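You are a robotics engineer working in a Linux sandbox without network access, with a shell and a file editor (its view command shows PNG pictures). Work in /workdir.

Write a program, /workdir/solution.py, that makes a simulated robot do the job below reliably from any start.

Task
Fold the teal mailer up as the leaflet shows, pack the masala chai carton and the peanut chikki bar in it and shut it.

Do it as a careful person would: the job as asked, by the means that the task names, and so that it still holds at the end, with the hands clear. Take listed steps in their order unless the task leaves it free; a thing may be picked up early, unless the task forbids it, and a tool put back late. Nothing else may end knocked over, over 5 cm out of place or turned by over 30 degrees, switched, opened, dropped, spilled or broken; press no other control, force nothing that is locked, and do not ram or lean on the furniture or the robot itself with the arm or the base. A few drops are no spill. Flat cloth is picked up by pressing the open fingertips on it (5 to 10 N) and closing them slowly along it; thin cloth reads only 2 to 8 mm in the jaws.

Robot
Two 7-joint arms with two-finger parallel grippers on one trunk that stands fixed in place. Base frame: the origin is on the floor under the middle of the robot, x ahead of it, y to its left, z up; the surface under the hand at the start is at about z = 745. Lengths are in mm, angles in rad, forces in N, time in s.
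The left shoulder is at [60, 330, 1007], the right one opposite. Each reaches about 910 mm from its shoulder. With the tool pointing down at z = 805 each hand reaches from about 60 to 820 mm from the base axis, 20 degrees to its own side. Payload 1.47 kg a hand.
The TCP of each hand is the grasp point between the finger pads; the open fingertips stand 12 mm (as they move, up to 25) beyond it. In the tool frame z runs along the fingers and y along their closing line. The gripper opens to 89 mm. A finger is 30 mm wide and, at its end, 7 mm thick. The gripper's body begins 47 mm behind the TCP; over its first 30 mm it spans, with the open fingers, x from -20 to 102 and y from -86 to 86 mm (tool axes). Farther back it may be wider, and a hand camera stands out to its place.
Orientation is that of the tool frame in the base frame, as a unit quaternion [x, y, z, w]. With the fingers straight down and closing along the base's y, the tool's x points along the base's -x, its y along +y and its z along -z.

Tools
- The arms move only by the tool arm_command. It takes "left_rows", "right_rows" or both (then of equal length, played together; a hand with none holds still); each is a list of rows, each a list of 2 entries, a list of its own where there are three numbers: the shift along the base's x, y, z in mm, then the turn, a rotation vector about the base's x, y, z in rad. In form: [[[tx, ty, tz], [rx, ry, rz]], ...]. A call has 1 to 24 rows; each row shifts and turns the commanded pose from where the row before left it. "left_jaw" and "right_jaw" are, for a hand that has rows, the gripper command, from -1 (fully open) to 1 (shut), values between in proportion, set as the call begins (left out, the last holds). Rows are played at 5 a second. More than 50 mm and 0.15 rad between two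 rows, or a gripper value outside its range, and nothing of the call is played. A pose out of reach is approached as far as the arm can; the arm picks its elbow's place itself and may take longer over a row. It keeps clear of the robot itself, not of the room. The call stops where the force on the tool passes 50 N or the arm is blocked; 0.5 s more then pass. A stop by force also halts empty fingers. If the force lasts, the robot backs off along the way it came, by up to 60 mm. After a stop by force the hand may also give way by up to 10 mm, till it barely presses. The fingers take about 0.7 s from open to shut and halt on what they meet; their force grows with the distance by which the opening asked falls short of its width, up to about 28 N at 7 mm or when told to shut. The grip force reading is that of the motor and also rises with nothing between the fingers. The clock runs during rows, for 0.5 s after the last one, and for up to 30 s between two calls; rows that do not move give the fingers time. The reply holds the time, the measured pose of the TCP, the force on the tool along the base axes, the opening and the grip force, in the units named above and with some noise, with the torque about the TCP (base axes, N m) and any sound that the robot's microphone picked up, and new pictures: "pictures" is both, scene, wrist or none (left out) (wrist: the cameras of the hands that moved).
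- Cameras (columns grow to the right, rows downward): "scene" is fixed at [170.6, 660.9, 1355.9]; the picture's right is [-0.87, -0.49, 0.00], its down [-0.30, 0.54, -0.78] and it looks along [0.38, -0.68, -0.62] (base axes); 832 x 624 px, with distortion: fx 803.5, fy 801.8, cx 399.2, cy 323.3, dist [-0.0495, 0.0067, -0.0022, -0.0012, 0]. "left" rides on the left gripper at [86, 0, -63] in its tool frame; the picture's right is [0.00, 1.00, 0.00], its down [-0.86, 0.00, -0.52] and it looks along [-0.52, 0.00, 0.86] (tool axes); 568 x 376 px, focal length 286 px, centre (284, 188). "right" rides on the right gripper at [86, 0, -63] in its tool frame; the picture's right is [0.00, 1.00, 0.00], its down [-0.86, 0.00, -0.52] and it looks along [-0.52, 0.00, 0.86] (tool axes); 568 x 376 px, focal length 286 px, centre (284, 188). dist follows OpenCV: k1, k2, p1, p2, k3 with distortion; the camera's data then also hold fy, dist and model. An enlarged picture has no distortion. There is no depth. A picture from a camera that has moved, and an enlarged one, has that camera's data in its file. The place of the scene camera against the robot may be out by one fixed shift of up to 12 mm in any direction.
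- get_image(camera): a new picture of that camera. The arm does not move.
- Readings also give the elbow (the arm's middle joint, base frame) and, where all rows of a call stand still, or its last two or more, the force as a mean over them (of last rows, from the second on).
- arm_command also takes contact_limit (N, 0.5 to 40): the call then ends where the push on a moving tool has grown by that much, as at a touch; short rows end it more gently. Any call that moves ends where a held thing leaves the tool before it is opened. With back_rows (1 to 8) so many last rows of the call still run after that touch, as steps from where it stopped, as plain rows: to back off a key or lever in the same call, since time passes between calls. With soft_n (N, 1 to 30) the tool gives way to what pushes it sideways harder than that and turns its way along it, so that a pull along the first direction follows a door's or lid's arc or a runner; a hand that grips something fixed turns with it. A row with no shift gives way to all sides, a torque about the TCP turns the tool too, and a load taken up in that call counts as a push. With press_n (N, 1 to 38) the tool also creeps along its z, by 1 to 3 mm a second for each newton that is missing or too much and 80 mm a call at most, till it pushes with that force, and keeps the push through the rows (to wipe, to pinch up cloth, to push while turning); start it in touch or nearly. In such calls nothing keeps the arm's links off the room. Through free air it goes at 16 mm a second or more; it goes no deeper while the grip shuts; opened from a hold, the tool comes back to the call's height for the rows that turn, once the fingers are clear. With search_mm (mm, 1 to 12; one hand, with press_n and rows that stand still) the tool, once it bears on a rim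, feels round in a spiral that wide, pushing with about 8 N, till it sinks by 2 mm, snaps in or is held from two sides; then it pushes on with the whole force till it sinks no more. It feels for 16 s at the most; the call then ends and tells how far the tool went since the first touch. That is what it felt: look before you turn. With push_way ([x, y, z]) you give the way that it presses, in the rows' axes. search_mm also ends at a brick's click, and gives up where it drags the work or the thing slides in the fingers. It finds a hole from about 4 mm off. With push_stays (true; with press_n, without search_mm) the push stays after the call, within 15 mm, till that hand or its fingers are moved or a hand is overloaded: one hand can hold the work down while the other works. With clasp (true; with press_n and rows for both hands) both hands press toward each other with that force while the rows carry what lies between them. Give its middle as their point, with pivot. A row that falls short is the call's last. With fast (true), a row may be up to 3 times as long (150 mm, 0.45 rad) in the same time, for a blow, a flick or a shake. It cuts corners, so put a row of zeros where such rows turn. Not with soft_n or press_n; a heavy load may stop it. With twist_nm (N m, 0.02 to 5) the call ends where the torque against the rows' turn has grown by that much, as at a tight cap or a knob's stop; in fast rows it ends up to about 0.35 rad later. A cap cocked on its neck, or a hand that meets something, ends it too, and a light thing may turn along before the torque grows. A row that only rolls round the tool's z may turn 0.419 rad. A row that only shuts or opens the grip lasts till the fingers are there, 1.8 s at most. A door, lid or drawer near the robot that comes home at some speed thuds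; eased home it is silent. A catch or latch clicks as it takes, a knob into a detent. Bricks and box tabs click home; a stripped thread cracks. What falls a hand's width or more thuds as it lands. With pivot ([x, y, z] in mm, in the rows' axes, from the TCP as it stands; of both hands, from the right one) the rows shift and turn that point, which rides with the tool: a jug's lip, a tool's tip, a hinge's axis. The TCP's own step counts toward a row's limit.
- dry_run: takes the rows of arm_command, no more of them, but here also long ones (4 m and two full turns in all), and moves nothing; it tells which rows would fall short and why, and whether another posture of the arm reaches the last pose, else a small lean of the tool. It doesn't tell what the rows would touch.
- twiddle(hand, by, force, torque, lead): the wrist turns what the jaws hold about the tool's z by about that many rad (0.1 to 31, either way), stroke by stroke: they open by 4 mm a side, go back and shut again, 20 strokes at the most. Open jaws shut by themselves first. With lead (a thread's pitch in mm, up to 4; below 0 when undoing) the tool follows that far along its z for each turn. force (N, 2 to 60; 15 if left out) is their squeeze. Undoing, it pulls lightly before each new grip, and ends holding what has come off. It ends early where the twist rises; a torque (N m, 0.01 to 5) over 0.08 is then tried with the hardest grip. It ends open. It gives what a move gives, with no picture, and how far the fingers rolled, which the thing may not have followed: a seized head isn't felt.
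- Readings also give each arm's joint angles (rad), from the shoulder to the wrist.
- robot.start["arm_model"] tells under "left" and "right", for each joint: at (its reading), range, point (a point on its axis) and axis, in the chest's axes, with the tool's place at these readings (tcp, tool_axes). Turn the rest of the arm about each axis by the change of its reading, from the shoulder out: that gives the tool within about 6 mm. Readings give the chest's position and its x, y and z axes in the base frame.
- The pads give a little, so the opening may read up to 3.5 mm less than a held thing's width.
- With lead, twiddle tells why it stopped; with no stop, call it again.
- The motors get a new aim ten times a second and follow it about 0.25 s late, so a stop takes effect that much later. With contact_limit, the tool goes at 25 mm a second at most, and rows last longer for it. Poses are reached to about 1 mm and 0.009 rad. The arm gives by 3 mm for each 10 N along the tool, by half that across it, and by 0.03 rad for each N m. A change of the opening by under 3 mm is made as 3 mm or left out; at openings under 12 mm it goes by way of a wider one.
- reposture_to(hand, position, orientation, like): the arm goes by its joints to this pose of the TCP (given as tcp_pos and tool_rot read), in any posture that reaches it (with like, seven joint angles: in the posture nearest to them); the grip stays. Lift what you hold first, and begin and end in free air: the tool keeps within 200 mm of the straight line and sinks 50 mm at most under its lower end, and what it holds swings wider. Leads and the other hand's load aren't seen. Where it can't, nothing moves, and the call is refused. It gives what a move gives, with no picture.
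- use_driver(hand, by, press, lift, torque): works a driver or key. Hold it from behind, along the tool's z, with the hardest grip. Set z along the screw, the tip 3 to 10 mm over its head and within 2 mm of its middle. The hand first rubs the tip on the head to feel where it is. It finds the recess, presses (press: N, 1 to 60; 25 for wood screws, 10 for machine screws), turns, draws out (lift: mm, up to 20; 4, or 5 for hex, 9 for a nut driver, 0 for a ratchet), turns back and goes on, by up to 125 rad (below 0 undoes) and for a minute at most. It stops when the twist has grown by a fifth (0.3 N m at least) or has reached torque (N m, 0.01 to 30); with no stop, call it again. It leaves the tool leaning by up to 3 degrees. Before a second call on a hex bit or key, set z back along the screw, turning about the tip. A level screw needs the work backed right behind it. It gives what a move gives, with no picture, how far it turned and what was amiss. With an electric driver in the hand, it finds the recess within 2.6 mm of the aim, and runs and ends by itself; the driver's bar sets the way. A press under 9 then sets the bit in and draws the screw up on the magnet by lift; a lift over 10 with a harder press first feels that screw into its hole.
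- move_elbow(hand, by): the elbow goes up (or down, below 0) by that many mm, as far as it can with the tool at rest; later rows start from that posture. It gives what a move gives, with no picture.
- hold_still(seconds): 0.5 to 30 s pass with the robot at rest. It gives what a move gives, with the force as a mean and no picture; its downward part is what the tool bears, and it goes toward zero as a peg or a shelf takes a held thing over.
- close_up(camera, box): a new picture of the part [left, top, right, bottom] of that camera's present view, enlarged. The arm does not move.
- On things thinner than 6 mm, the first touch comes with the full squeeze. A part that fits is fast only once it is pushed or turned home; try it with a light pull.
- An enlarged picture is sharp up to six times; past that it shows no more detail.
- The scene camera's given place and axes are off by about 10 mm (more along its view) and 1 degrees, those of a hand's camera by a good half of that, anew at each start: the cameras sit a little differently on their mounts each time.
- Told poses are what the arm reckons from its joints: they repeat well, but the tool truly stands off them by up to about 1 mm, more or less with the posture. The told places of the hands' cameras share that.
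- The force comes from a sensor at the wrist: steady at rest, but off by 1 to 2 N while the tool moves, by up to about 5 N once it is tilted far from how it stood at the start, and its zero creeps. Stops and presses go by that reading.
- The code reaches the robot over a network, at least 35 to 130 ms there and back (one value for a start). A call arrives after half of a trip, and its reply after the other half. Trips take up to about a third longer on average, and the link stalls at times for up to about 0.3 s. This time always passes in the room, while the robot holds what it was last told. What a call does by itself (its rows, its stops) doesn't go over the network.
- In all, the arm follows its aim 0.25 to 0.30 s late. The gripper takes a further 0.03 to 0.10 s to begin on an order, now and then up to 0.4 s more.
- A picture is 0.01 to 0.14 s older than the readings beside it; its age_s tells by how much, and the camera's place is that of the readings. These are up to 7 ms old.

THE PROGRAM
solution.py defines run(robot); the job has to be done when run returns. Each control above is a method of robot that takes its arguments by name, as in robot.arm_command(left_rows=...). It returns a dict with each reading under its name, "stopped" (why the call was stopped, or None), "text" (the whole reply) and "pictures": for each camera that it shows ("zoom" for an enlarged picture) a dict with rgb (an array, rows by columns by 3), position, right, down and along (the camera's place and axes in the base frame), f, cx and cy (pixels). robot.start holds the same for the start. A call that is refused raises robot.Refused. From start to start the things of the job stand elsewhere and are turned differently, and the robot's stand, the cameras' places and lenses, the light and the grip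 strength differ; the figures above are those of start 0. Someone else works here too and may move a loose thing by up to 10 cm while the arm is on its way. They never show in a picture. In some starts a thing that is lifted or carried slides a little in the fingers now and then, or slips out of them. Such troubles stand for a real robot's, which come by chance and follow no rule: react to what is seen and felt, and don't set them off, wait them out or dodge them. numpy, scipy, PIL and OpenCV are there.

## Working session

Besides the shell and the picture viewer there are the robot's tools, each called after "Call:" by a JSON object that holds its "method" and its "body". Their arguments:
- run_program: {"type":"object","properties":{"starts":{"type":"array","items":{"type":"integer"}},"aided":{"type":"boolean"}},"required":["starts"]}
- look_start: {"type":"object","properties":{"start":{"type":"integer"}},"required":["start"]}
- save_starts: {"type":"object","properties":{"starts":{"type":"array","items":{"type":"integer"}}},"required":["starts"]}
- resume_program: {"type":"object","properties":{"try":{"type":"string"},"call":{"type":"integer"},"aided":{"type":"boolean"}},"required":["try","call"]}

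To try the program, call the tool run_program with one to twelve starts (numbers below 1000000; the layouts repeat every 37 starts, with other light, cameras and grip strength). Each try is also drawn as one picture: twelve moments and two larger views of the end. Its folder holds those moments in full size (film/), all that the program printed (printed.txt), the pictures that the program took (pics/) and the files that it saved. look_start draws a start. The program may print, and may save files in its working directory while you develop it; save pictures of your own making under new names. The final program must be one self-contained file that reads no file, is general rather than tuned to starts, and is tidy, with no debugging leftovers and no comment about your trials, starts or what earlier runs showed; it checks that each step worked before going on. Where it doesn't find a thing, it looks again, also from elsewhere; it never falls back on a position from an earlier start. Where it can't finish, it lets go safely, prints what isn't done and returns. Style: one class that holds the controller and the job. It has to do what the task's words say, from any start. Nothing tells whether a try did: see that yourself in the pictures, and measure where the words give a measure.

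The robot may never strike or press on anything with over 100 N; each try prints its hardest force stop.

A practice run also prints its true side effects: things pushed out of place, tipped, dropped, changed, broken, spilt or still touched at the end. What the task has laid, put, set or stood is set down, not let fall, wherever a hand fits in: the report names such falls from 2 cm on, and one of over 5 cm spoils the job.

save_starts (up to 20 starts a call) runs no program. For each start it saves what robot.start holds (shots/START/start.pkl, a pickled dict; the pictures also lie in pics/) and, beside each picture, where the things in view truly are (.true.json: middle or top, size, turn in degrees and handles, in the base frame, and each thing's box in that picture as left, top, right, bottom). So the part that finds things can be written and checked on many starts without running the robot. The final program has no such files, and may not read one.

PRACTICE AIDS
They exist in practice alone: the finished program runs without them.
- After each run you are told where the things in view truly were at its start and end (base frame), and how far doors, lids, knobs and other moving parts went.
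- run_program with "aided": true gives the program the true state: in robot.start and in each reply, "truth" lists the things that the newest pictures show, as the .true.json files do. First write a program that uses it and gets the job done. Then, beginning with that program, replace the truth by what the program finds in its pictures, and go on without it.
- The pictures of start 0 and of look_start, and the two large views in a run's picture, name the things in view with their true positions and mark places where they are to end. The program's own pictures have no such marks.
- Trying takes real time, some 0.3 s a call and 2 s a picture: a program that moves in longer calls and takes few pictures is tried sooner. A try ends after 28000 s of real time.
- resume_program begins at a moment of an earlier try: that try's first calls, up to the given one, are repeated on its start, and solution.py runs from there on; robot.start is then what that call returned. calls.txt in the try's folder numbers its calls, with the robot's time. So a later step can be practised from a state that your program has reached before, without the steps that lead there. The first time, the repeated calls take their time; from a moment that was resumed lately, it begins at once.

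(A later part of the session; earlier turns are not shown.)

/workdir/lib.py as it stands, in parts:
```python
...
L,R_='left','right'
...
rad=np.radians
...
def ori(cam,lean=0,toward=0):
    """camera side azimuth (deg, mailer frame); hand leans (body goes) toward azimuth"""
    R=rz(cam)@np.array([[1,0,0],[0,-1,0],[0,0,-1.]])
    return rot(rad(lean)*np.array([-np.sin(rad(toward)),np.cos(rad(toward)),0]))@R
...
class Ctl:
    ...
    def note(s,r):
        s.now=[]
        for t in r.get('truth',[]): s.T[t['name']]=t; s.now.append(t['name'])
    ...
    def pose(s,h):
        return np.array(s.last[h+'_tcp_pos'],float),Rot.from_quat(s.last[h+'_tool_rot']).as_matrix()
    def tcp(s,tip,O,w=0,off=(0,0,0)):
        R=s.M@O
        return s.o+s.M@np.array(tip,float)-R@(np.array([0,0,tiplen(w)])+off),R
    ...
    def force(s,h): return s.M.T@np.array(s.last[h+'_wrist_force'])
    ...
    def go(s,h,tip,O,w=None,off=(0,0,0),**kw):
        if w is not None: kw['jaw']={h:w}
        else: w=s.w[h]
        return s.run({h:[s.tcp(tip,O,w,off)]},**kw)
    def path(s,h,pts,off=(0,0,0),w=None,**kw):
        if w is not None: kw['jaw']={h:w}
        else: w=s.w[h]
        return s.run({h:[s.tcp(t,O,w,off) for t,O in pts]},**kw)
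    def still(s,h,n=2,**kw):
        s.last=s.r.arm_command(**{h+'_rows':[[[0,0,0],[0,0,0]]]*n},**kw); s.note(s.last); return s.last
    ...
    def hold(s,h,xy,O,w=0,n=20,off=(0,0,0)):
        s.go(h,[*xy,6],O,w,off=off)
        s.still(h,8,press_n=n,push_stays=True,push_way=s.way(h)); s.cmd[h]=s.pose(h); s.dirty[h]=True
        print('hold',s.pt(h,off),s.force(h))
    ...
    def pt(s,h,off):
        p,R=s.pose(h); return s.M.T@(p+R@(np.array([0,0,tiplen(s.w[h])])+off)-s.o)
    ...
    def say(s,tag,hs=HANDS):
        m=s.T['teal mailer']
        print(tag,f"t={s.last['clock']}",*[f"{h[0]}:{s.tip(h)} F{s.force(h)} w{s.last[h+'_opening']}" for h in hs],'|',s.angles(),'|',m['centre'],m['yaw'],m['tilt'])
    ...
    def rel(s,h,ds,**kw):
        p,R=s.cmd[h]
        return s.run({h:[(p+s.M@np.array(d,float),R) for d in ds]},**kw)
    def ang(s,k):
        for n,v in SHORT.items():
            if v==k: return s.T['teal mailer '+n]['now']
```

```bash
cd /workdir && ls && cat lib.py && cat mk.sh last.sh && sed -n '/^def run/,$p' solution.py
```

```text
geo.py
last.sh
lib.py
lib0.py
mk.sh
pics
rect.py
runs
shots
solution.py
start0
v
import numpy as np, cv2, pickle, time
from scipy.spatial.transform import Rotation as Rot
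np.set_printoptions(precision=1,suppress=True,linewidth=200)
L,R_='left','right'
HANDS=(L,R_)
rad=np.radians
def rot(v): return Rot.from_rotvec(np.asarray(v,float)).as_matrix()
def rv(R): return Rot.from_matrix(R).as_rotvec()
def rz(a): return rot([0,0,rad(a)])
def tiplen(w): return np.sqrt(55**2-(w/2-9)**2)-29.9
def ori(cam,lean=0,toward=0):
    """camera side azimuth (deg, mailer frame); hand leans (body goes) toward azimuth"""
    R=rz(cam)@np.array([[1,0,0],[0,-1,0],[0,0,-1.]])
    return rot(rad(lean)*np.array([-np.sin(rad(toward)),np.cos(rad(toward)),0]))@R
SHORT={'front wall':'F','back wall':'B','lid':'lid','tuck flap':'flap'}
for sd in('left','right'):
    for k,v in {'outer wall':'O','wall top':'T','inner wall':'I','front ear':'fe','back ear':'be','lid wing':'w'}.items(): SHORT[sd+' '+k]=sd[0]+v
class Ctl:
    def __init__(s,robot):
        s.r=robot; s.last=robot.start
        s.cmd={h:s.pose(h) for h in HANDS}
        s.w={h:s.last[h+'_opening'] for h in HANDS}
        s.dirty={}; s.t0=time.time(); s.T={}; s.note(robot.start); s.frame()
    def note(s,r):
        s.now=[]
        for t in r.get('truth',[]): s.T[t['name']]=t; s.now.append(t['name'])
    def frame(s):
        m=s.T['teal mailer']; s.o=np.array(m['centre'][:2]+[745.]); s.M=rz(m['yaw'])
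    def pose(s,h):
        return np.array(s.last[h+'_tcp_pos'],float),Rot.from_quat(s.last[h+'_tool_rot']).as_matrix()
    def tcp(s,tip,O,w=0,off=(0,0,0)):
        R=s.M@O
        return s.o+s.M@np.array(tip,float)-R@(np.array([0,0,tiplen(w)])+off),R
    def tip(s,h):
        p,R=s.pose(h); return s.M.T@(p+R[:,2]*tiplen(max(0,s.last[h+'_opening']))-s.o)
    def force(s,h): return s.M.T@np.array(s.last[h+'_wrist_force'])
    def run(s,paths,step=45,astep=0.14,jaw={},**kw):
        n=max(len(v) for v in paths.values()); rows={h:[] for h in paths}
        for h in paths:
            if s.dirty.get(h) and np.linalg.norm(s.last[h+'_wrist_force'])<1.0: s.cmd[h]=s.pose(h); s.dirty[h]=False
        for i in range(n):
            seg={}
            for h,v in paths.items():
                p,R=v[min(i,len(v)-1)]; p0,R0=s.cmd[h]
                seg[h]=(p-p0,rv(R@R0.T)); s.cmd[h]=(p,R)
            k=int(max(max(1,np.ceil(np.linalg.norm(d)/step),np.ceil(np.linalg.norm(w)/astep)) for d,w in seg.values()))
            for h,(d,w) in seg.items(): rows[h]+=[[list(map(float,d/k)),list(map(float,w/k))]]*k
        for h,w in jaw.items(): kw[h+'_jaw']=float(np.clip(1-2*w/88.9,-1,1)); s.w[h]=w
        tot=len(rows[h]); pics=kw.pop('pictures',None)
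        for i in range(0,tot,24):
            k2=dict(kw)
            if pics and i+24>=tot: k2['pictures']=pics
            s.last=s.r.arm_command(**{h+'_rows':rows[h][i:i+24] for h in rows},**k2); s.note(s.last)
            extra=[l for l in s.last['text'].split('\n') if not l.startswith(('clock','left_','right_','chest')) and 'joints allow' not in l and 'as was asked' not in l]
            if extra: print('   !',extra)
            if s.last['stopped'] or 'out of reach' in s.last['text'] or 'press_n' in kw:
                for h in rows: s.cmd[h]=s.pose(h); s.dirty[h]=True
                if s.last['stopped']: break
        return s.last
    def go(s,h,tip,O,w=None,off=(0,0,0),**kw):
        if w is not None: kw['jaw']={h:w}
        else: w=s.w[h]
        return s.run({h:[s.tcp(tip,O,w,off)]},**kw)
    def path(s,h,pts,off=(0,0,0),w=None,**kw):
        if w is not None: kw['jaw']={h:w}
        else: w=s.w[h]
        return s.run({h:[s.tcp(t,O,w,off) for t,O in pts]},**kw)
    def still(s,h,n=2,**kw):
        s.last=s.r.arm_command(**{h+'_rows':[[[0,0,0],[0,0,0]]]*n},**kw); s.note(s.last); return s.last
    def way(s,h):
        r=s.pose(h)[0]-[60,330 if h==L else -330,0]; r[2]=0
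        v=-0.35*r/np.linalg.norm(r)-[0,0,1]
        return list(map(float,v/np.linalg.norm(v)))
    def hold(s,h,xy,O,w=0,n=20,off=(0,0,0)):
        s.go(h,[*xy,6],O,w,off=off)
        s.still(h,8,press_n=n,push_stays=True,push_way=s.way(h)); s.cmd[h]=s.pose(h); s.dirty[h]=True
        print('hold',s.pt(h,off),s.force(h))
    def shift(s,h,d,n=1,**kw):
        d=s.M@np.array(d,float)
        s.last=s.r.arm_command(**{h+'_rows':[[list(map(float,d/n)),[0,0,0]]]*n},**kw); s.note(s.last)
        s.cmd[h]=(s.cmd[h][0]+d,s.cmd[h][1])
        if s.last['stopped']: s.cmd[h]=s.pose(h); s.dirty[h]=True
        return s.last['stopped']
    def pt(s,h,off):
        p,R=s.pose(h); return s.M.T@(p+R@(np.array([0,0,tiplen(s.w[h])])+off)-s.o)
    def angles(s):
        return ' '.join(f"{SHORT[n[12:]]}={s.T[n]['now']:.0f}" for n in sorted(s.now) if n[12:] in SHORT and abs(s.T[n]['now'])>0.6)
    def say(s,tag,hs=HANDS):
        m=s.T['teal mailer']
        print(tag,f"t={s.last['clock']}",*[f"{h[0]}:{s.tip(h)} F{s.force(h)} w{s.last[h+'_opening']}" for h in hs],'|',s.angles(),'|',m['centre'],m['yaw'],m['tilt'])
    def catch(s,h,p,inw,O,off,F=4):
        inw=np.array(inw,float)
        s.go(h,[*p,2],O,off=off)
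        s.still(h,5,press_n=1.5,push_way=[0,0,-1]); print('table',s.pt(h,off),s.force(h))
        s.still(h,6,press_n=F,push_way=list(s.M@inw)); print('edge',s.pt(h,off),s.force(h))
        s.cmd[h]=s.pose(h)
        return s.pt(h,off)
    def rel(s,h,ds,**kw):
        p,R=s.cmd[h]
        return s.run({h:[(p+s.M@np.array(d,float),R) for d in ds]},**kw)
    def ang(s,k):
        for n,v in SHORT.items():
            if v==k: return s.T['teal mailer '+n]['now']
#!/bin/bash
cat lib.py - > solution.py
#!/bin/bash
d=$(ls -d runs/* | tail -1); echo $d; cat $d/printed.txt | cut -c1-${1:-260}
def run(robot):
    c=Ctl(robot)
    O=ori(-90); off=np.array((-15,0,0)); W=40
    c.run({L:[c.tcp([-30,0,160],ori(-90,12,180),0)],R_:[c.tcp([60,-150,150],ori(-90),0)]},jaw={L:0,R_:W},pictures='scene')
    OL=ori(-90,35,170)
    c.run({L:[c.tcp([-15,20,40],OL,0,(0,4,0))],R_:[c.tcp([0,-124,15],O,W,off)]})
    c.hold(L,[-15,20],OL,0,n=32,off=(0,4,0))
    q=c.catch(R_,[0,-122],[0,1,0],O,off,F=4)
    def pt(a,r,x=0): return np.array([x,-56.5-r*np.cos(rad(a))-1.4*np.sin(rad(a)),1.4+r*np.sin(rad(a))-1.4*np.cos(rad(a))])
    pre=lambda a: np.interp(a,[0,20,50],[5,6,-2])
    c.rel(R_,[[0,2.5,0],[0,5,0]]+[pt(a,63)-pt(0,63)+[0,pre(a),0] for a in [2,5,9,14,20,26,32,38,44,50]]); c.say('50',[R_])
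    c.rel(R_,[[0,-15,-12],[0,-35,-25]]); c.cmd[R_]=c.pose(R_)
    c.say('rel',[R_])
    O=ori(-90,25,-90)
    c.path(R_,[([50,-135,30],O),([50,-128,14],O)],off=off,w=0)
    c.path(R_,[(pt(a,np.interp(a,[12,40],[62,53]),50),ori(-90,np.interp(a,[90,140],[25,8]),-90)) for a in np.linspace(12,135,14)],off=off); c.say('135',[R_])
    O=ori(-90,8,-90)
    def back():
        p=c.pt(R_,off); c.cmd[R_]=c.pose(R_)
        c.path(R_,[(pt(a,53,50),O) for a in np.linspace(130,55,6)],off=off); c.say('  rel',[R_])
    back()
    for F,n in ((10,6),(10,24),(22,10)):
        c.path(R_,[(pt(a,53,50),O) for a in np.linspace(70,140,6)],off=off)
        c.still(R_,n,press_n=F,push_way=list(c.M@[0,0.55,-0.835])); c.say(f'press {F} {n}',[R_])
        back()
    print(time.time()-c.t0)
```

View /workdir/start0/pics/000_scene.png

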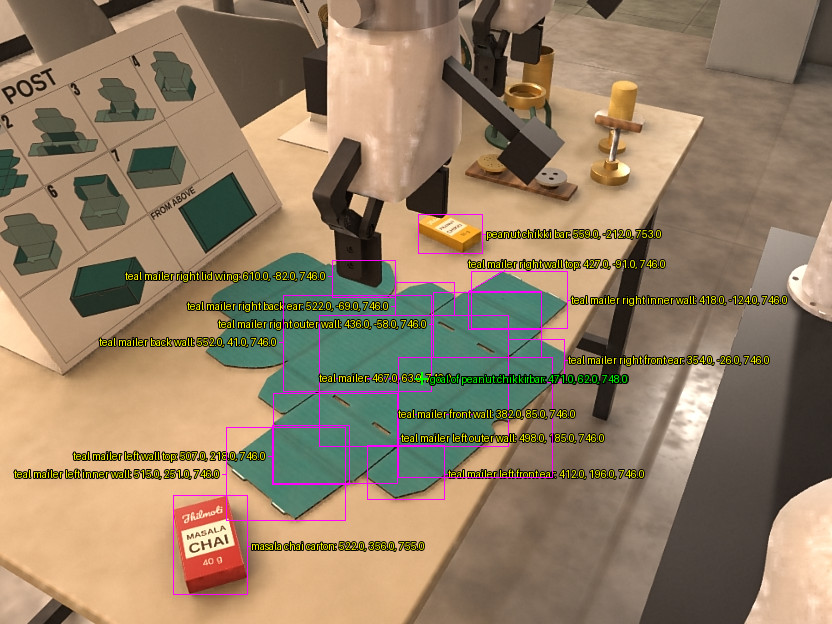

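```bash
cd /workdir && ls v runs && cat geo.py | head -60 && for d in runs/018*; do echo $d; cat $d/printed.txt | cut -c1-220 | head -20; done
```

```text
runs:
003_start0
004_start0
005_start0
006_start0
007_start0
007_start1
008_start0
009_start0
010_start0
011_start0
012_start0
013_start0
014_start0
015_start0
016_start0
017_start0
018_start1
018_start12
018_start23

v:
a.png
b.png
scenes0.png
scenes12.png
scenes18.png
scenes24.png
scenes30.png
scenes36.png
scenes6.png
import json,numpy as np,collections
acc=collections.defaultdict(list)
for s in range(37):
    th={}
    for c in ['scene','left','right']:
        for t in json.load(open(f'shots/{s}/pics/000_{c}.true.json'))['things']:
            th[t['name']]=t
    m=th['teal mailer']; c=np.array(m['centre'][:2]); a=np.radians(m['yaw'])
    # refine yaw from walls
    if 'teal mailer left inner wall' in th and 'teal mailer right inner wall' in th:
        d=np.array(th['teal mailer right inner wall']['handles'][0][:2])-np.array(th['teal mailer left inner wall']['handles'][0][:2]); a=np.arctan2(d[1],d[0])
    else: continue
    R=np.array([[np.cos(a),np.sin(a)],[-np.sin(a),np.cos(a)]])
    for n,t in th.items():
        if 'moves' in t:
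            acc[n].append(np.r_[R@(np.array(t['pivot'][:2])-c),t['pivot'][2],R@(np.array(t['centre'][:2])-c),R@(np.array(t.get('handles',[t['centre']])[0][:2])-c),R@np.array(t['axis'][:2]),t['shut_open']])
for n,v in sorted(acc.items()): print(n,len(v),np.round(np.mean(v,0),1))
runs/018_start1
hold [-15.3  20.1   1.7] [-1.4 -3.2 35.7]
table [   0.5 -122.5   -0.4] [0.2 0.1 0.4]
edge [   0.3 -121.9   -1.1] [-0.2 -4.1  1.1]
50 t=15.8 r:[   0.2 -115.    48.1] F[ 0.1  0.  -0.2] w40.2 |  | [500.0, 18.0, 746.0] -91.0 0
rel t=16.8 r:[  -0.1 -150.3   22.9] F[0.3 0.2 0.2] w40.2 |  | [500.0, 18.0, 746.0] -91.0 0
135 t=21.9 r:[ 50.5 -34.8  37. ] F[-0.   0.1  0.2] w0.0 |  | [500.0, 18.0, 746.0] -91.0 0
  rel t=23.8 r:[  50.2 -103.1   42.2] F[0.1 0.  0.2] w0.0 |  | [500.0, 18.0, 746.0] -91.0 0
press 10 6 t=27.5 r:[ 49.9 -19.3  16.3] F[ 0.2 -0.2  0.2] w0.0 |  | [500.0, 18.0, 746.0] -91.0 0
  rel t=29.4 r:[  50.4 -102.9   42.2] F[0.3 0.1 0. ] w0.0 |  | [500.0, 18.0, 746.0] -91.0 0
press 10 24 t=36.7 r:[49.1 -9.6  4.5] F[ 2.3 -4.7  9.8] w0.0 |  | [500.0, 18.0, 746.0] -91.0 0
  rel t=39.5 r:[  51.1 -102.2   37.1] F[-0.   0.2  0. ] w0.0 |  | [500.0, 18.0, 746.0] -91.0 0
press 22 10 t=44.0 r:[49.2 -9.9  4.3] F[ 3.9 -9.7 18.4] w0.0 |  | [500.0, 18.0, 746.0] -91.0 0
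  rel t=46.1 r:[  51.8 -100.7   32.9] F[0.5 0.1 0.1] w0.0 |  | [500.0, 18.0, 746.0] -91.0 0
152.62946724891663
runs/018_start12
   ! ['left hand out of reach, approached as far as the arm can: row 15 (row 15: joint 7 at its end (1 is at the shoulder); short by 14.0 mm and 0.0 rad)']
hold [-14.7  19.5   2.2] [ 4.  -0.4 32.7]
table [  -0.3 -122.7    0.1] [0.6 0.5 1.6]
edge [  -0.8 -119.7    0.3] [-0.2 -2.5  3.1]
50 t=17.9 r:[   0.4 -113.2   48.7] F[ 0.3 -0.3  0.1] w40.3 | F=5 | [502.0, -71.0, 746.0] -87.0 0
rel t=19.8 r:[   0.1 -148.3   23.6] F[0.  0.1 0.2] w40.3 | F=5 | [502.0, -71.0, 746.0] -87.0 0
135 t=25.0 r:[ 49.9 -34.3  36.9] F[-0.4 -0.4  0.3] w0.0 | F=5 | [502.0, -71.0, 746.0] -87.0 0
  rel t=26.9 r:[  50. -103.   42.] F[0.1 0.2 0. ] w0.0 | F=5 | [502.0, -70.0, 746.0] -87.0 0
press 10 6 t=30.6 r:[ 50.2 -21.6  19.7] F[-0.  -0.3  0. ] w0.0 | F=5 | [501.0, -70.0, 746.0] -87.0 0
  rel t=32.5 r:[  50.4 -104.1   41.5] F[-0.2 -0.1  0. ] w0.0 | F=5 | [501.0, -70.0, 746.0] -87.0 0
press 10 24 t=39.9 r:[ 49.9 -11.5   4.6] F[ 0.7 -4.4  8.4] w0.0 | F=5 | [501.0, -70.0, 746.0] -87.0 0
  rel t=42.0 r:[  50.  -102.7   38.3] F[-0.1 -0.2  0.2] w0.0 | F=5 | [501.0, -70.0, 746.0] -87.0 0
press 22 10 t=46.7 r:[ 49.5 -10.3   4.6] F[ 1.8 -9.4 16.9] w0.0 | F=5 | [501.0, -70.0, 746.0] -87.0 0
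  rel t=48.8 r:[  51.3 -101.6   34.2] F[-0.1 -0.1 -0.1] w0.0 | F=5 | [501.0, -70.0, 746.0] -87.0 0
165.13562154769897
runs/018_start23
hold [-15.2  19.4   1.4] [-1.9 -3.3 36.1]
table [  -0.2 -122.6    0.5] [-0.4  0.6  1. ]
edge [  -0.4 -119.2    0.3] [-0.2 -3.4  3.1]
50 t=15.3 r:[  -0.  -112.6   48.1] F[-0.4 -0.2  0.1] w40.0 |  | [535.0, 1.0, 746.0] -83.0 0
rel t=17.1 r:[   0.1 -146.7   23.2] F[-0.  -0.1  0.1] w40.0 |  | [535.0, 1.0, 746.0] -83.0 0
135 t=22.1 r:[ 49.2 -35.2  37. ] F[ 0.3 -0.1  0.1] w0.0 |  | [535.0, 1.0, 746.0] -83.0 0
  rel t=23.9 r:[  50.3 -103.    41.3] F[-0.4 -0.3  0.1] w0.0 |  | [535.0, 1.0, 746.0] -83.0 0
press 10 6 t=27.6 r:[ 50.1 -20.4  17. ] F[-0.3 -0.2  0. ] w0.0 |  | [535.0, 1.0, 746.0] -83.0 0
  rel t=29.4 r:[  49.8 -102.7   42.1] F[-0.3 -0.1  0.1] w0.0 |  | [535.0, 1.0, 746.0] -83.0 0
press 10 24 t=36.5 r:[49.  -9.9  5. ] F[ 2.1 -4.4 10.9] w0.0 |  | [536.0, 1.0, 746.0] -83.0 0
  rel t=38.5 r:[  50.7 -102.5   37.2] F[-0.4  0.5  0.4] w0.0 |  | [536.0, 1.0, 746.0] -83.0 0
press 22 10 t=43.0 r:[ 48.8 -10.6   5. ] F[ 3.1 -9.2 19.6] w0.0 |  | [536.0, 1.0, 746.0] -83.0 0
  rel t=45.0 r:[  52.3 -101.1   32.3] F[-0.1 -0.2  0. ] w0.0 |  | [536.0, 1.0, 746.0] -83.0 0
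149.95090627670288
```

```bash
cd /workdir && cat rect.py | head -50; python3 - <<'EOF'
import json,pickle
th={}
for c in ['scene','left','right']:
    j=json.load(open(f'shots/3/pics/000_{c}.true.json'))
    print(j.keys())
    for t in j['things']: th[t['name']]=t
for n,t in th.items():
    if 'teal mailer ' not in n: print(n,{k:v for k,v in t.items() if k!='name'})
s=pickle.load(open('shots/3/start.pkl','rb')); print(s.keys()); print(s['arm_model']['left'])
EOF
```

```text
import pickle,numpy as np,cv2
from PIL import Image
o=pickle.load(open('runs/003_start0/out.pkl','rb'))
p=o['b']['pictures']['left']
a=np.radians(-104.4); c=np.array([467,63.3])
S=3
X,Y=np.meshgrid(np.arange(-250,250,1/S),np.arange(310,-140,-1/S))
P=np.stack([c[0]+X*np.cos(a)-Y*np.sin(a),c[1]+X*np.sin(a)+Y*np.cos(a),X*0+748],-1)-p['position']
z=P@p['along']; u=P@p['right']/z*p['f']+p['cx']; v=P@p['down']/z*p['f']+p['cy']
im=cv2.remap(p['rgb'],u.astype('f'),v.astype('f'),cv2.INTER_CUBIC)
for x in range(-250,250,50): cv2.line(im,((x+250)*S,0),((x+250)*S,1350),(255,255,255),1)
for y in range(-100,310,50): cv2.line(im,(0,(310-y)*S),(1500,(310-y)*S),(255,255,255),1)
Image.fromarray(im).save('v/a.png')
dict_keys(['time_s', 'things'])
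dict_keys(['time_s', 'things'])
dict_keys(['time_s', 'things'])
teal mailer {'centre': [430.0, 121.0, 746.0], 'size': [186.0, 113.0, 3.0], 'yaw': -80.0, 'tilt': 0, 'foot_top_z': [745.0, 748.0], 'box': [380, 10, 558, 139]}
masala chai carton {'centre': [429.0, 418.0, 755.0], 'size': [50.0, 80.0, 20.0], 'yaw': -45.0, 'tilt': 0, 'foot_top_z': [745.0, 765.0]}
peanut chikki bar {'centre': [511.0, -142.0, 753.0], 'size': [42.0, 80.0, 17.0], 'yaw': 32.0, 'tilt': 0, 'foot_top_z': [745.0, 762.0], 'box': [209, 117, 278, 177]}
dict_keys(['stopped', 'text', 'clock', 'left_tcp_pos', 'left_tool_rot', 'left_wrist_force', 'left_ft_torque', 'left_opening', 'left_grasp_force', 'left_joint angles', 'left_elbow', 'right_tcp_pos', 'right_tool_rot', 'right_wrist_force', 'right_ft_torque', 'right_opening', 'right_grasp_force', 'right_joint angles', 'right_elbow', 'chest position', 'chest axes', 'pictures', 'arm_model'])
{'at': [1.50133, -0.90373, -0.96255, 2.1033, -0.70284, 1.64427, -2.42863], 'range': [[-3.05433, 3.05433], [-2.02458, 2.05949], [-3.05433, 3.05433], [-0.05236, 3.15905], [-3.05433, 3.05433], [-1.65806, 3.10669], [-3.05433, 3.05433]], 'point': [[60.0, 330.0, 0.0], [60.0, 330.0, 0.0], [44.0, 559.6, 181.3], [88.3, 544.1, 204.8], [376.1, 361.3, 288.7], [376.1, 361.3, 288.7], [433.5, 311.6, 191.7]], 'axis': [[0.0, 0.0, -1.0], [0.9976, 0.0695, 0.0], [0.0546, -0.7837, -0.6187], [0.5348, 0.5462, -0.6447], [-0.7542, 0.6526, -0.0727], [0.6543, 0.7562, -0.0001], [0.0006, -0.0005, 1.0]], 'slides': [False, False, False, False, False, False, False], 'tcp': [433.4, 311.7, 41.9], 'tool_axes': [[-1.0, 0.0003, 0.0006], [0.0003, 1.0, 0.0005], [-0.0006, 0.0005, -1.0]]}
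```

```bash
cd /workdir && cat > top.py <<'EOF'
import pickle,json,sys,numpy as np,cv2
from PIL import Image
def proj(p,P):
    Q=P-np.array(p['position']); z=Q@np.array(p['along']); x=Q@np.array(p['right'])/z; y=Q@np.array(p['down'])/z
    r2=x*x+y*y
    if 'dist' in p and p['dist'] is not None:
        k1,k2,p1,p2,k3=p['dist']; g=1+k1*r2+k2*r2**2+k3*r2**3
        x,y=x*g+2*p1*x*y+p2*(r2+2*x*x),y*g+p1*(r2+2*y*y)+2*p2*x*y
    u=x*p['f']+p['cx']; v=y*p.get('fy',p['f'])+p['cy']
    h,w=p['rgb'].shape[:2]
    return u,v,(z>50)&(u>0)&(v>0)&(u<w-1)&(v<h-1)&(r2<2.5)
def top(s,step=4):
    st=pickle.load(open(f'shots/{s}/start.pkl','rb'))
    Y,X=np.meshgrid(np.arange(750,-750,-step),np.arange(1150,150,-step))
    P=np.stack([X,Y,X*0+746.],-1); im=np.zeros(X.shape+(3,),np.uint8)
    for c in ['left','right','scene']:
        p=st['pictures'][c]; u,v,ok=proj(p,P)
        w=cv2.remap(p['rgb'],u.astype('f'),v.astype('f'),cv2.INTER_LINEAR); im[ok]=w[ok]
    th={}
    for c in ['scene','left','right']:
        for t in json.load(open(f'shots/{s}/pics/000_{c}.true.json'))['things']: th[t['name']]=t
    def px(q): return (int((750-q[1])/step),int((1150-q[0])/step))
    def box(t,col,lo=None):
        a=np.radians(t['yaw']); R=np.array([[np.cos(a),-np.sin(a)],[np.sin(a),np.cos(a)]]); sx,sy=np.array(t['size'][:2])/2
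        pts=lo if lo is not None else [(-sx,-sy),(sx,-sy),(sx,sy),(-sx,sy)]
        cv2.polylines(im,[np.array([px(t['centre'][:2]+R@q) for q in np.array(pts,float)])],True,col,1)
    for n,t in th.items():
        if n=='teal mailer': box(t,(255,255,255),[(-142,-119),(142,-119),(142,-56),(226,-56),(226,56),(142,56),(135,205),(76,285),(-76,285),(-135,205),(-142,56),(-226,56),(-226,-56),(-142,-56)])
        elif 'teal mailer' not in n and 'yaw' in t and 'size' in t: box(t,(0,255,255))
    for q in ([500,0],): cv2.drawMarker(im,px(q),(255,0,255),cv2.MARKER_CROSS,10)
    cv2.putText(im,str(s),(5,20),0,0.7,(255,255,0),2)
    return im
if __name__=='__main__':
    ss=list(map(int,sys.argv[1:])); ims=[top(s) for s in ss]
    while len(ims)%5: ims.append(ims[0]*0)
    Image.fromarray(np.vstack([np.hstack(ims[i:i+5]) for i in range(0,len(ims),5)])).save('v/a.png')
EOF
python3 top.py $(seq 0 19); cp v/a.png v/b.png; python3 top.py $(seq 20 36)
```

```text
(no output)
```

View /workdir/v/b.png

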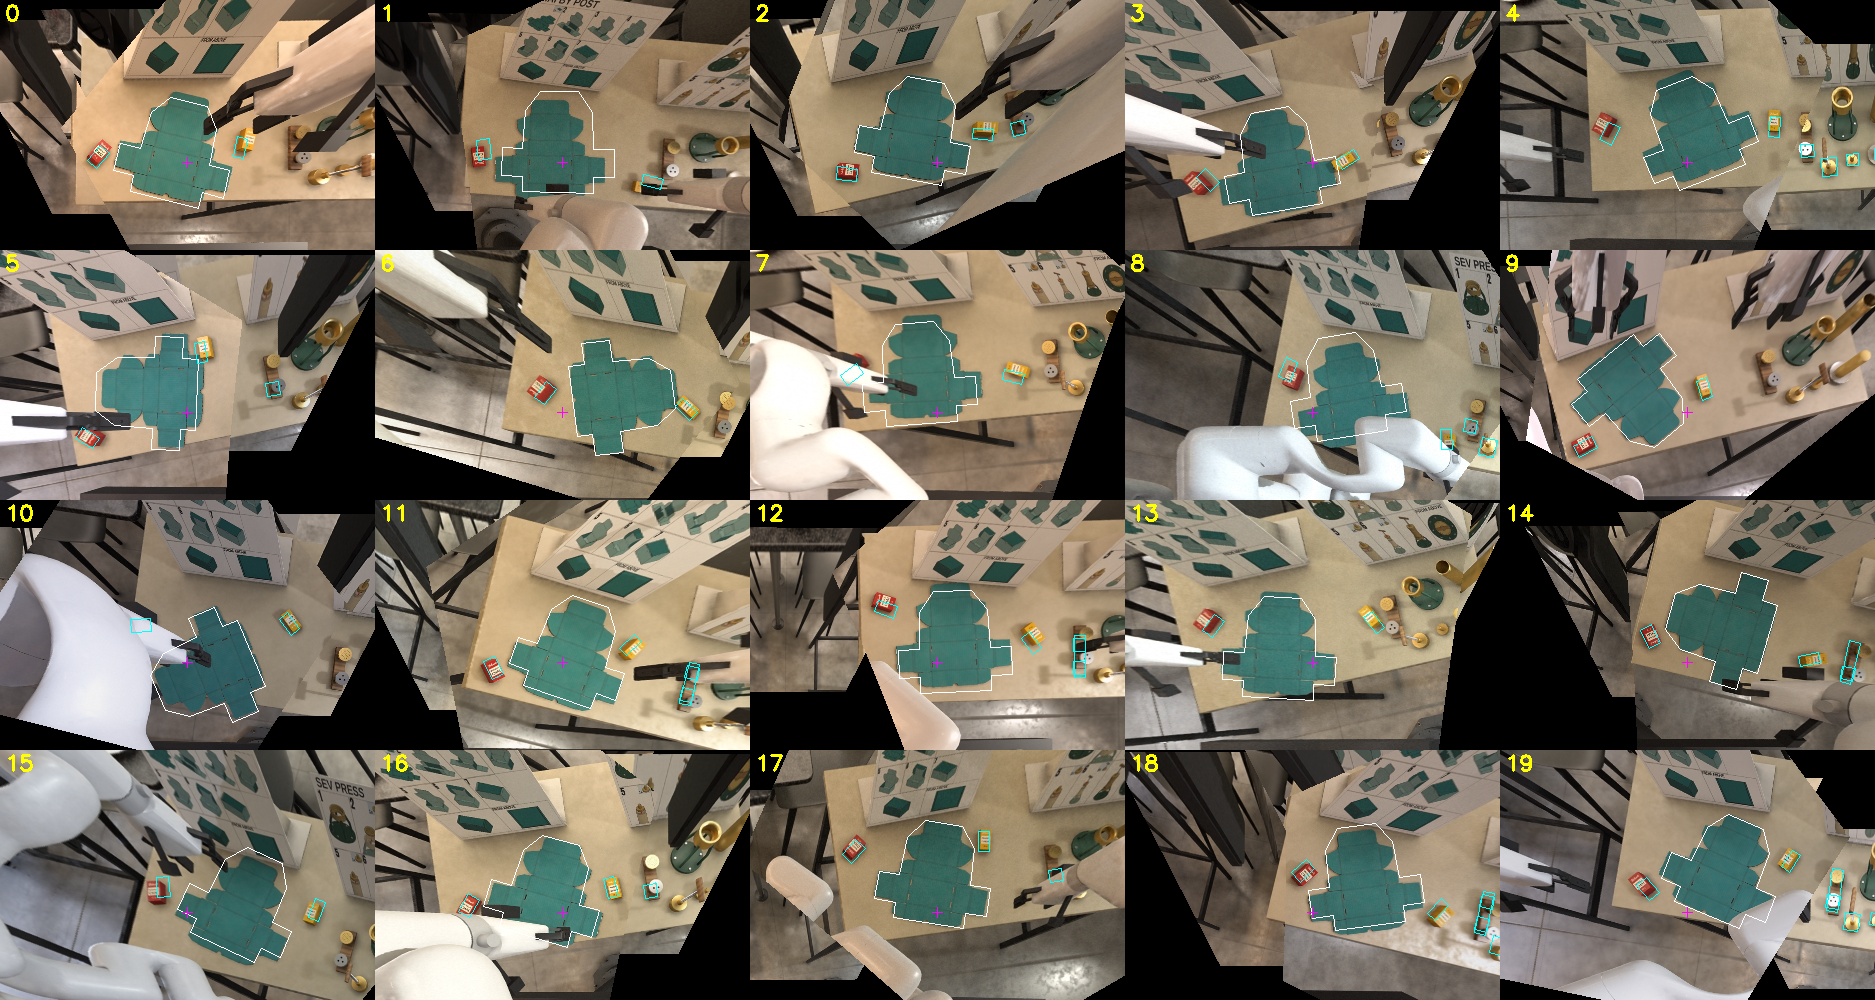

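View /workdir/v/a.png

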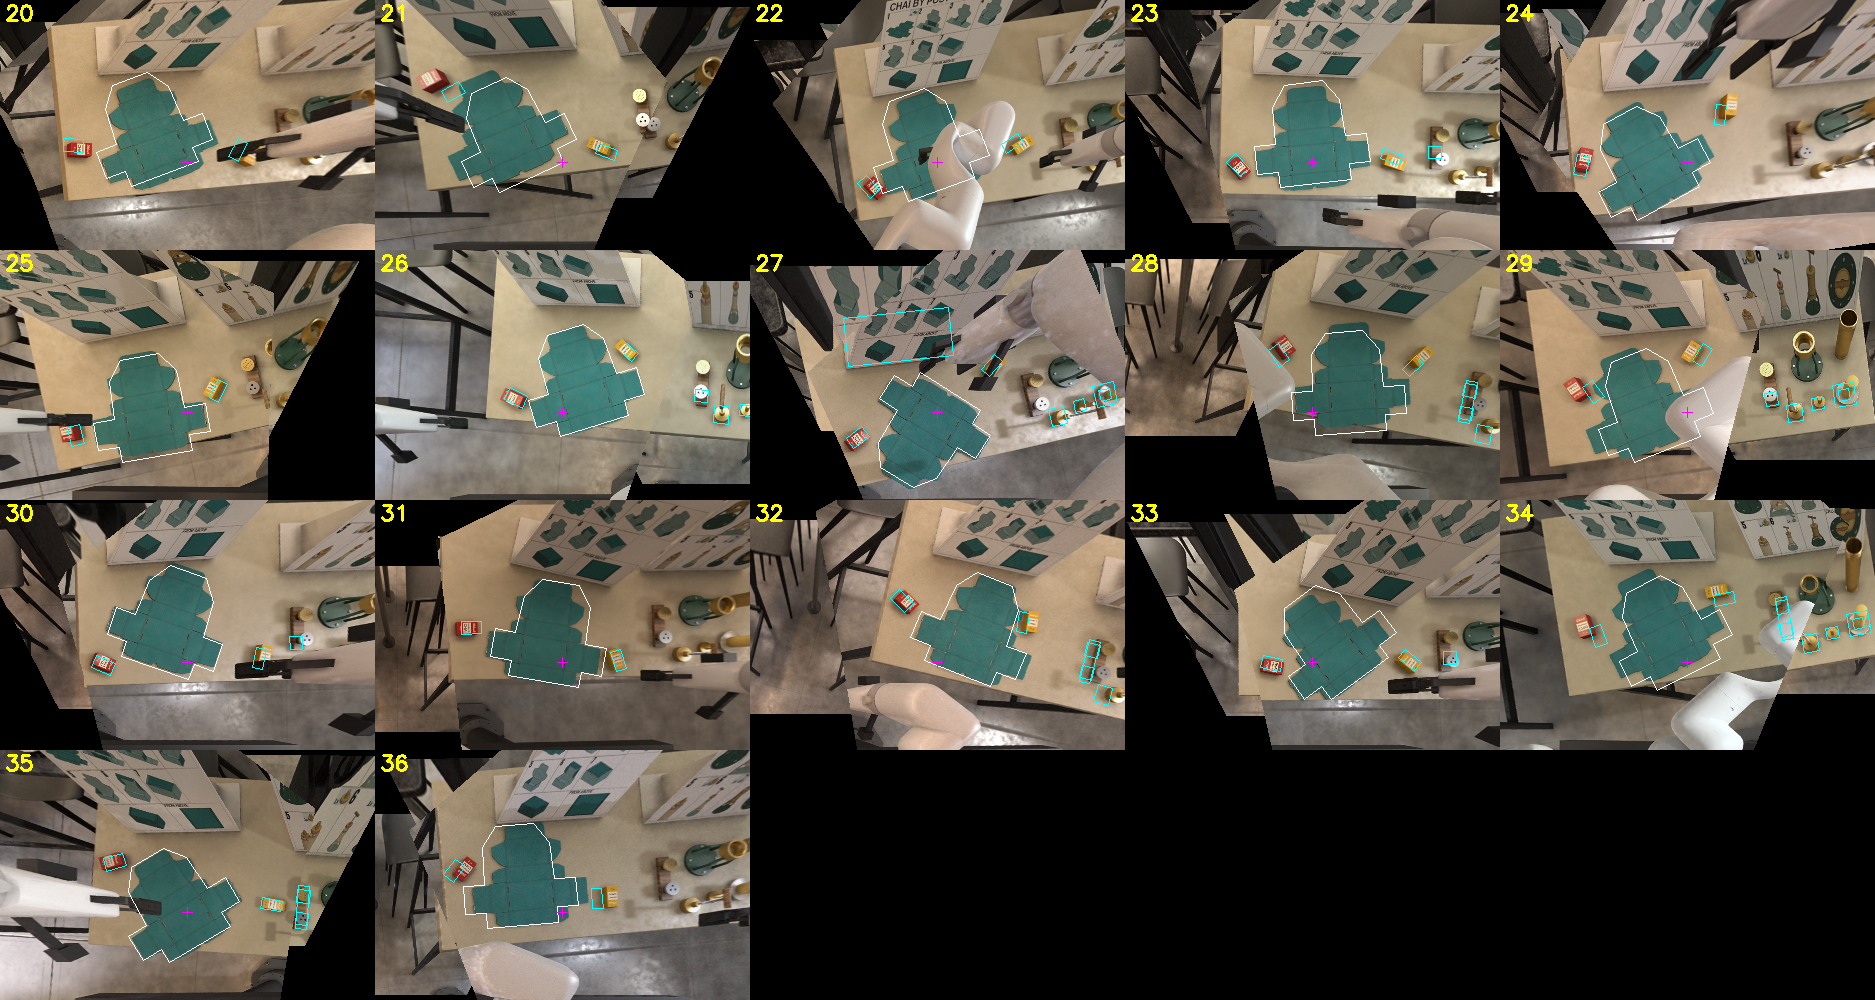

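```bash
cd /workdir && cat >> lib.py <<'EOF'
    def rows(s,h,ds,**kw):
        s.last=s.r.arm_command(**{h+'_rows':[[list(map(float,s.M@np.array(d,float))),[0,0,0]] for d in ds]},**kw); s.note(s.last)
        s.cmd[h]=s.pose(h); s.dirty[h]=True
        if s.last['stopped']: print('  stopped',s.last['stopped'])
def wall(a,r,x=0,sg=-1): return np.array([x,sg*(56.5+r*np.cos(rad(a))+1.4*np.sin(rad(a))),1.4+r*np.sin(rad(a))-1.4*np.cos(rad(a))])
EOF
./mk.sh <<'EOF'
def run(robot):
    c=Ctl(robot)
    O=ori(-90); off=np.array((-15,0,0)); W=40
    c.run({L:[c.tcp([-30,0,160],ori(180,12,180),0)],R_:[c.tcp([60,-150,150],ori(-90),0)]},jaw={L:0,R_:W})
    OL=ori(180,25,150)
    c.run({L:[c.tcp([-15,20,40],OL,0,(10,0,0))],R_:[c.tcp([0,-124,15],O,W,off)]},pictures='scene')
    c.hold(L,[-15,20],OL,0,n=32,off=(10,0,0))
    c.go(R_,[0,-124,2],O,off=off)
    c.still(R_,4,press_n=1.5,push_way=[0,0,-1]); print('table',c.pt(R_,off),c.force(R_))
    a=[0,0,0,0,0,0,0,0,2,5,8,12,16,20,25,30,35,40,45]
    P=np.array([wall(x,63) for x in a])
    c.rows(R_,np.diff(P,axis=0),press_n=10,push_way=list(c.M@[0,1,0])); c.say('45',[R_]); print(c.pt(R_,off))
    c.rel(R_,[[0,-15,-8],[0,-40,-20]]); c.cmd[R_]=c.pose(R_)
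    c.say('rel',[R_])
    if c.ang('F')<12: return
    O=ori(-90,25,-90)
    c.path(R_,[([50,-135,30],O),([50,-128,12],O)],off=off,w=0)
    c.path(R_,[(wall(a,np.interp(a,[12,40],[62,53]),50),ori(-90,np.interp(a,[90,140],[25,8]),-90)) for a in np.linspace(12,135,12)],off=off); c.say('135',[R_])
    O=ori(-90,8,-90)
    def back():
        c.cmd[R_]=c.pose(R_)
        c.path(R_,[(wall(a,53,50),O) for a in np.linspace(130,55,4)],off=off); c.say('  rel',[R_])
    back()
    for F,n in ((10,8),(10,24),(22,12)):
        c.path(R_,[(wall(a,53,50),O) for a in np.linspace(70,140,5)],off=off)
        c.still(R_,n,press_n=F,push_way=list(c.M@[0,0.5,-0.866])); c.say(f'press {F} {n}',[R_])
        back()
    print(time.time()-c.t0)
EOF
```

```text
(no output)
```

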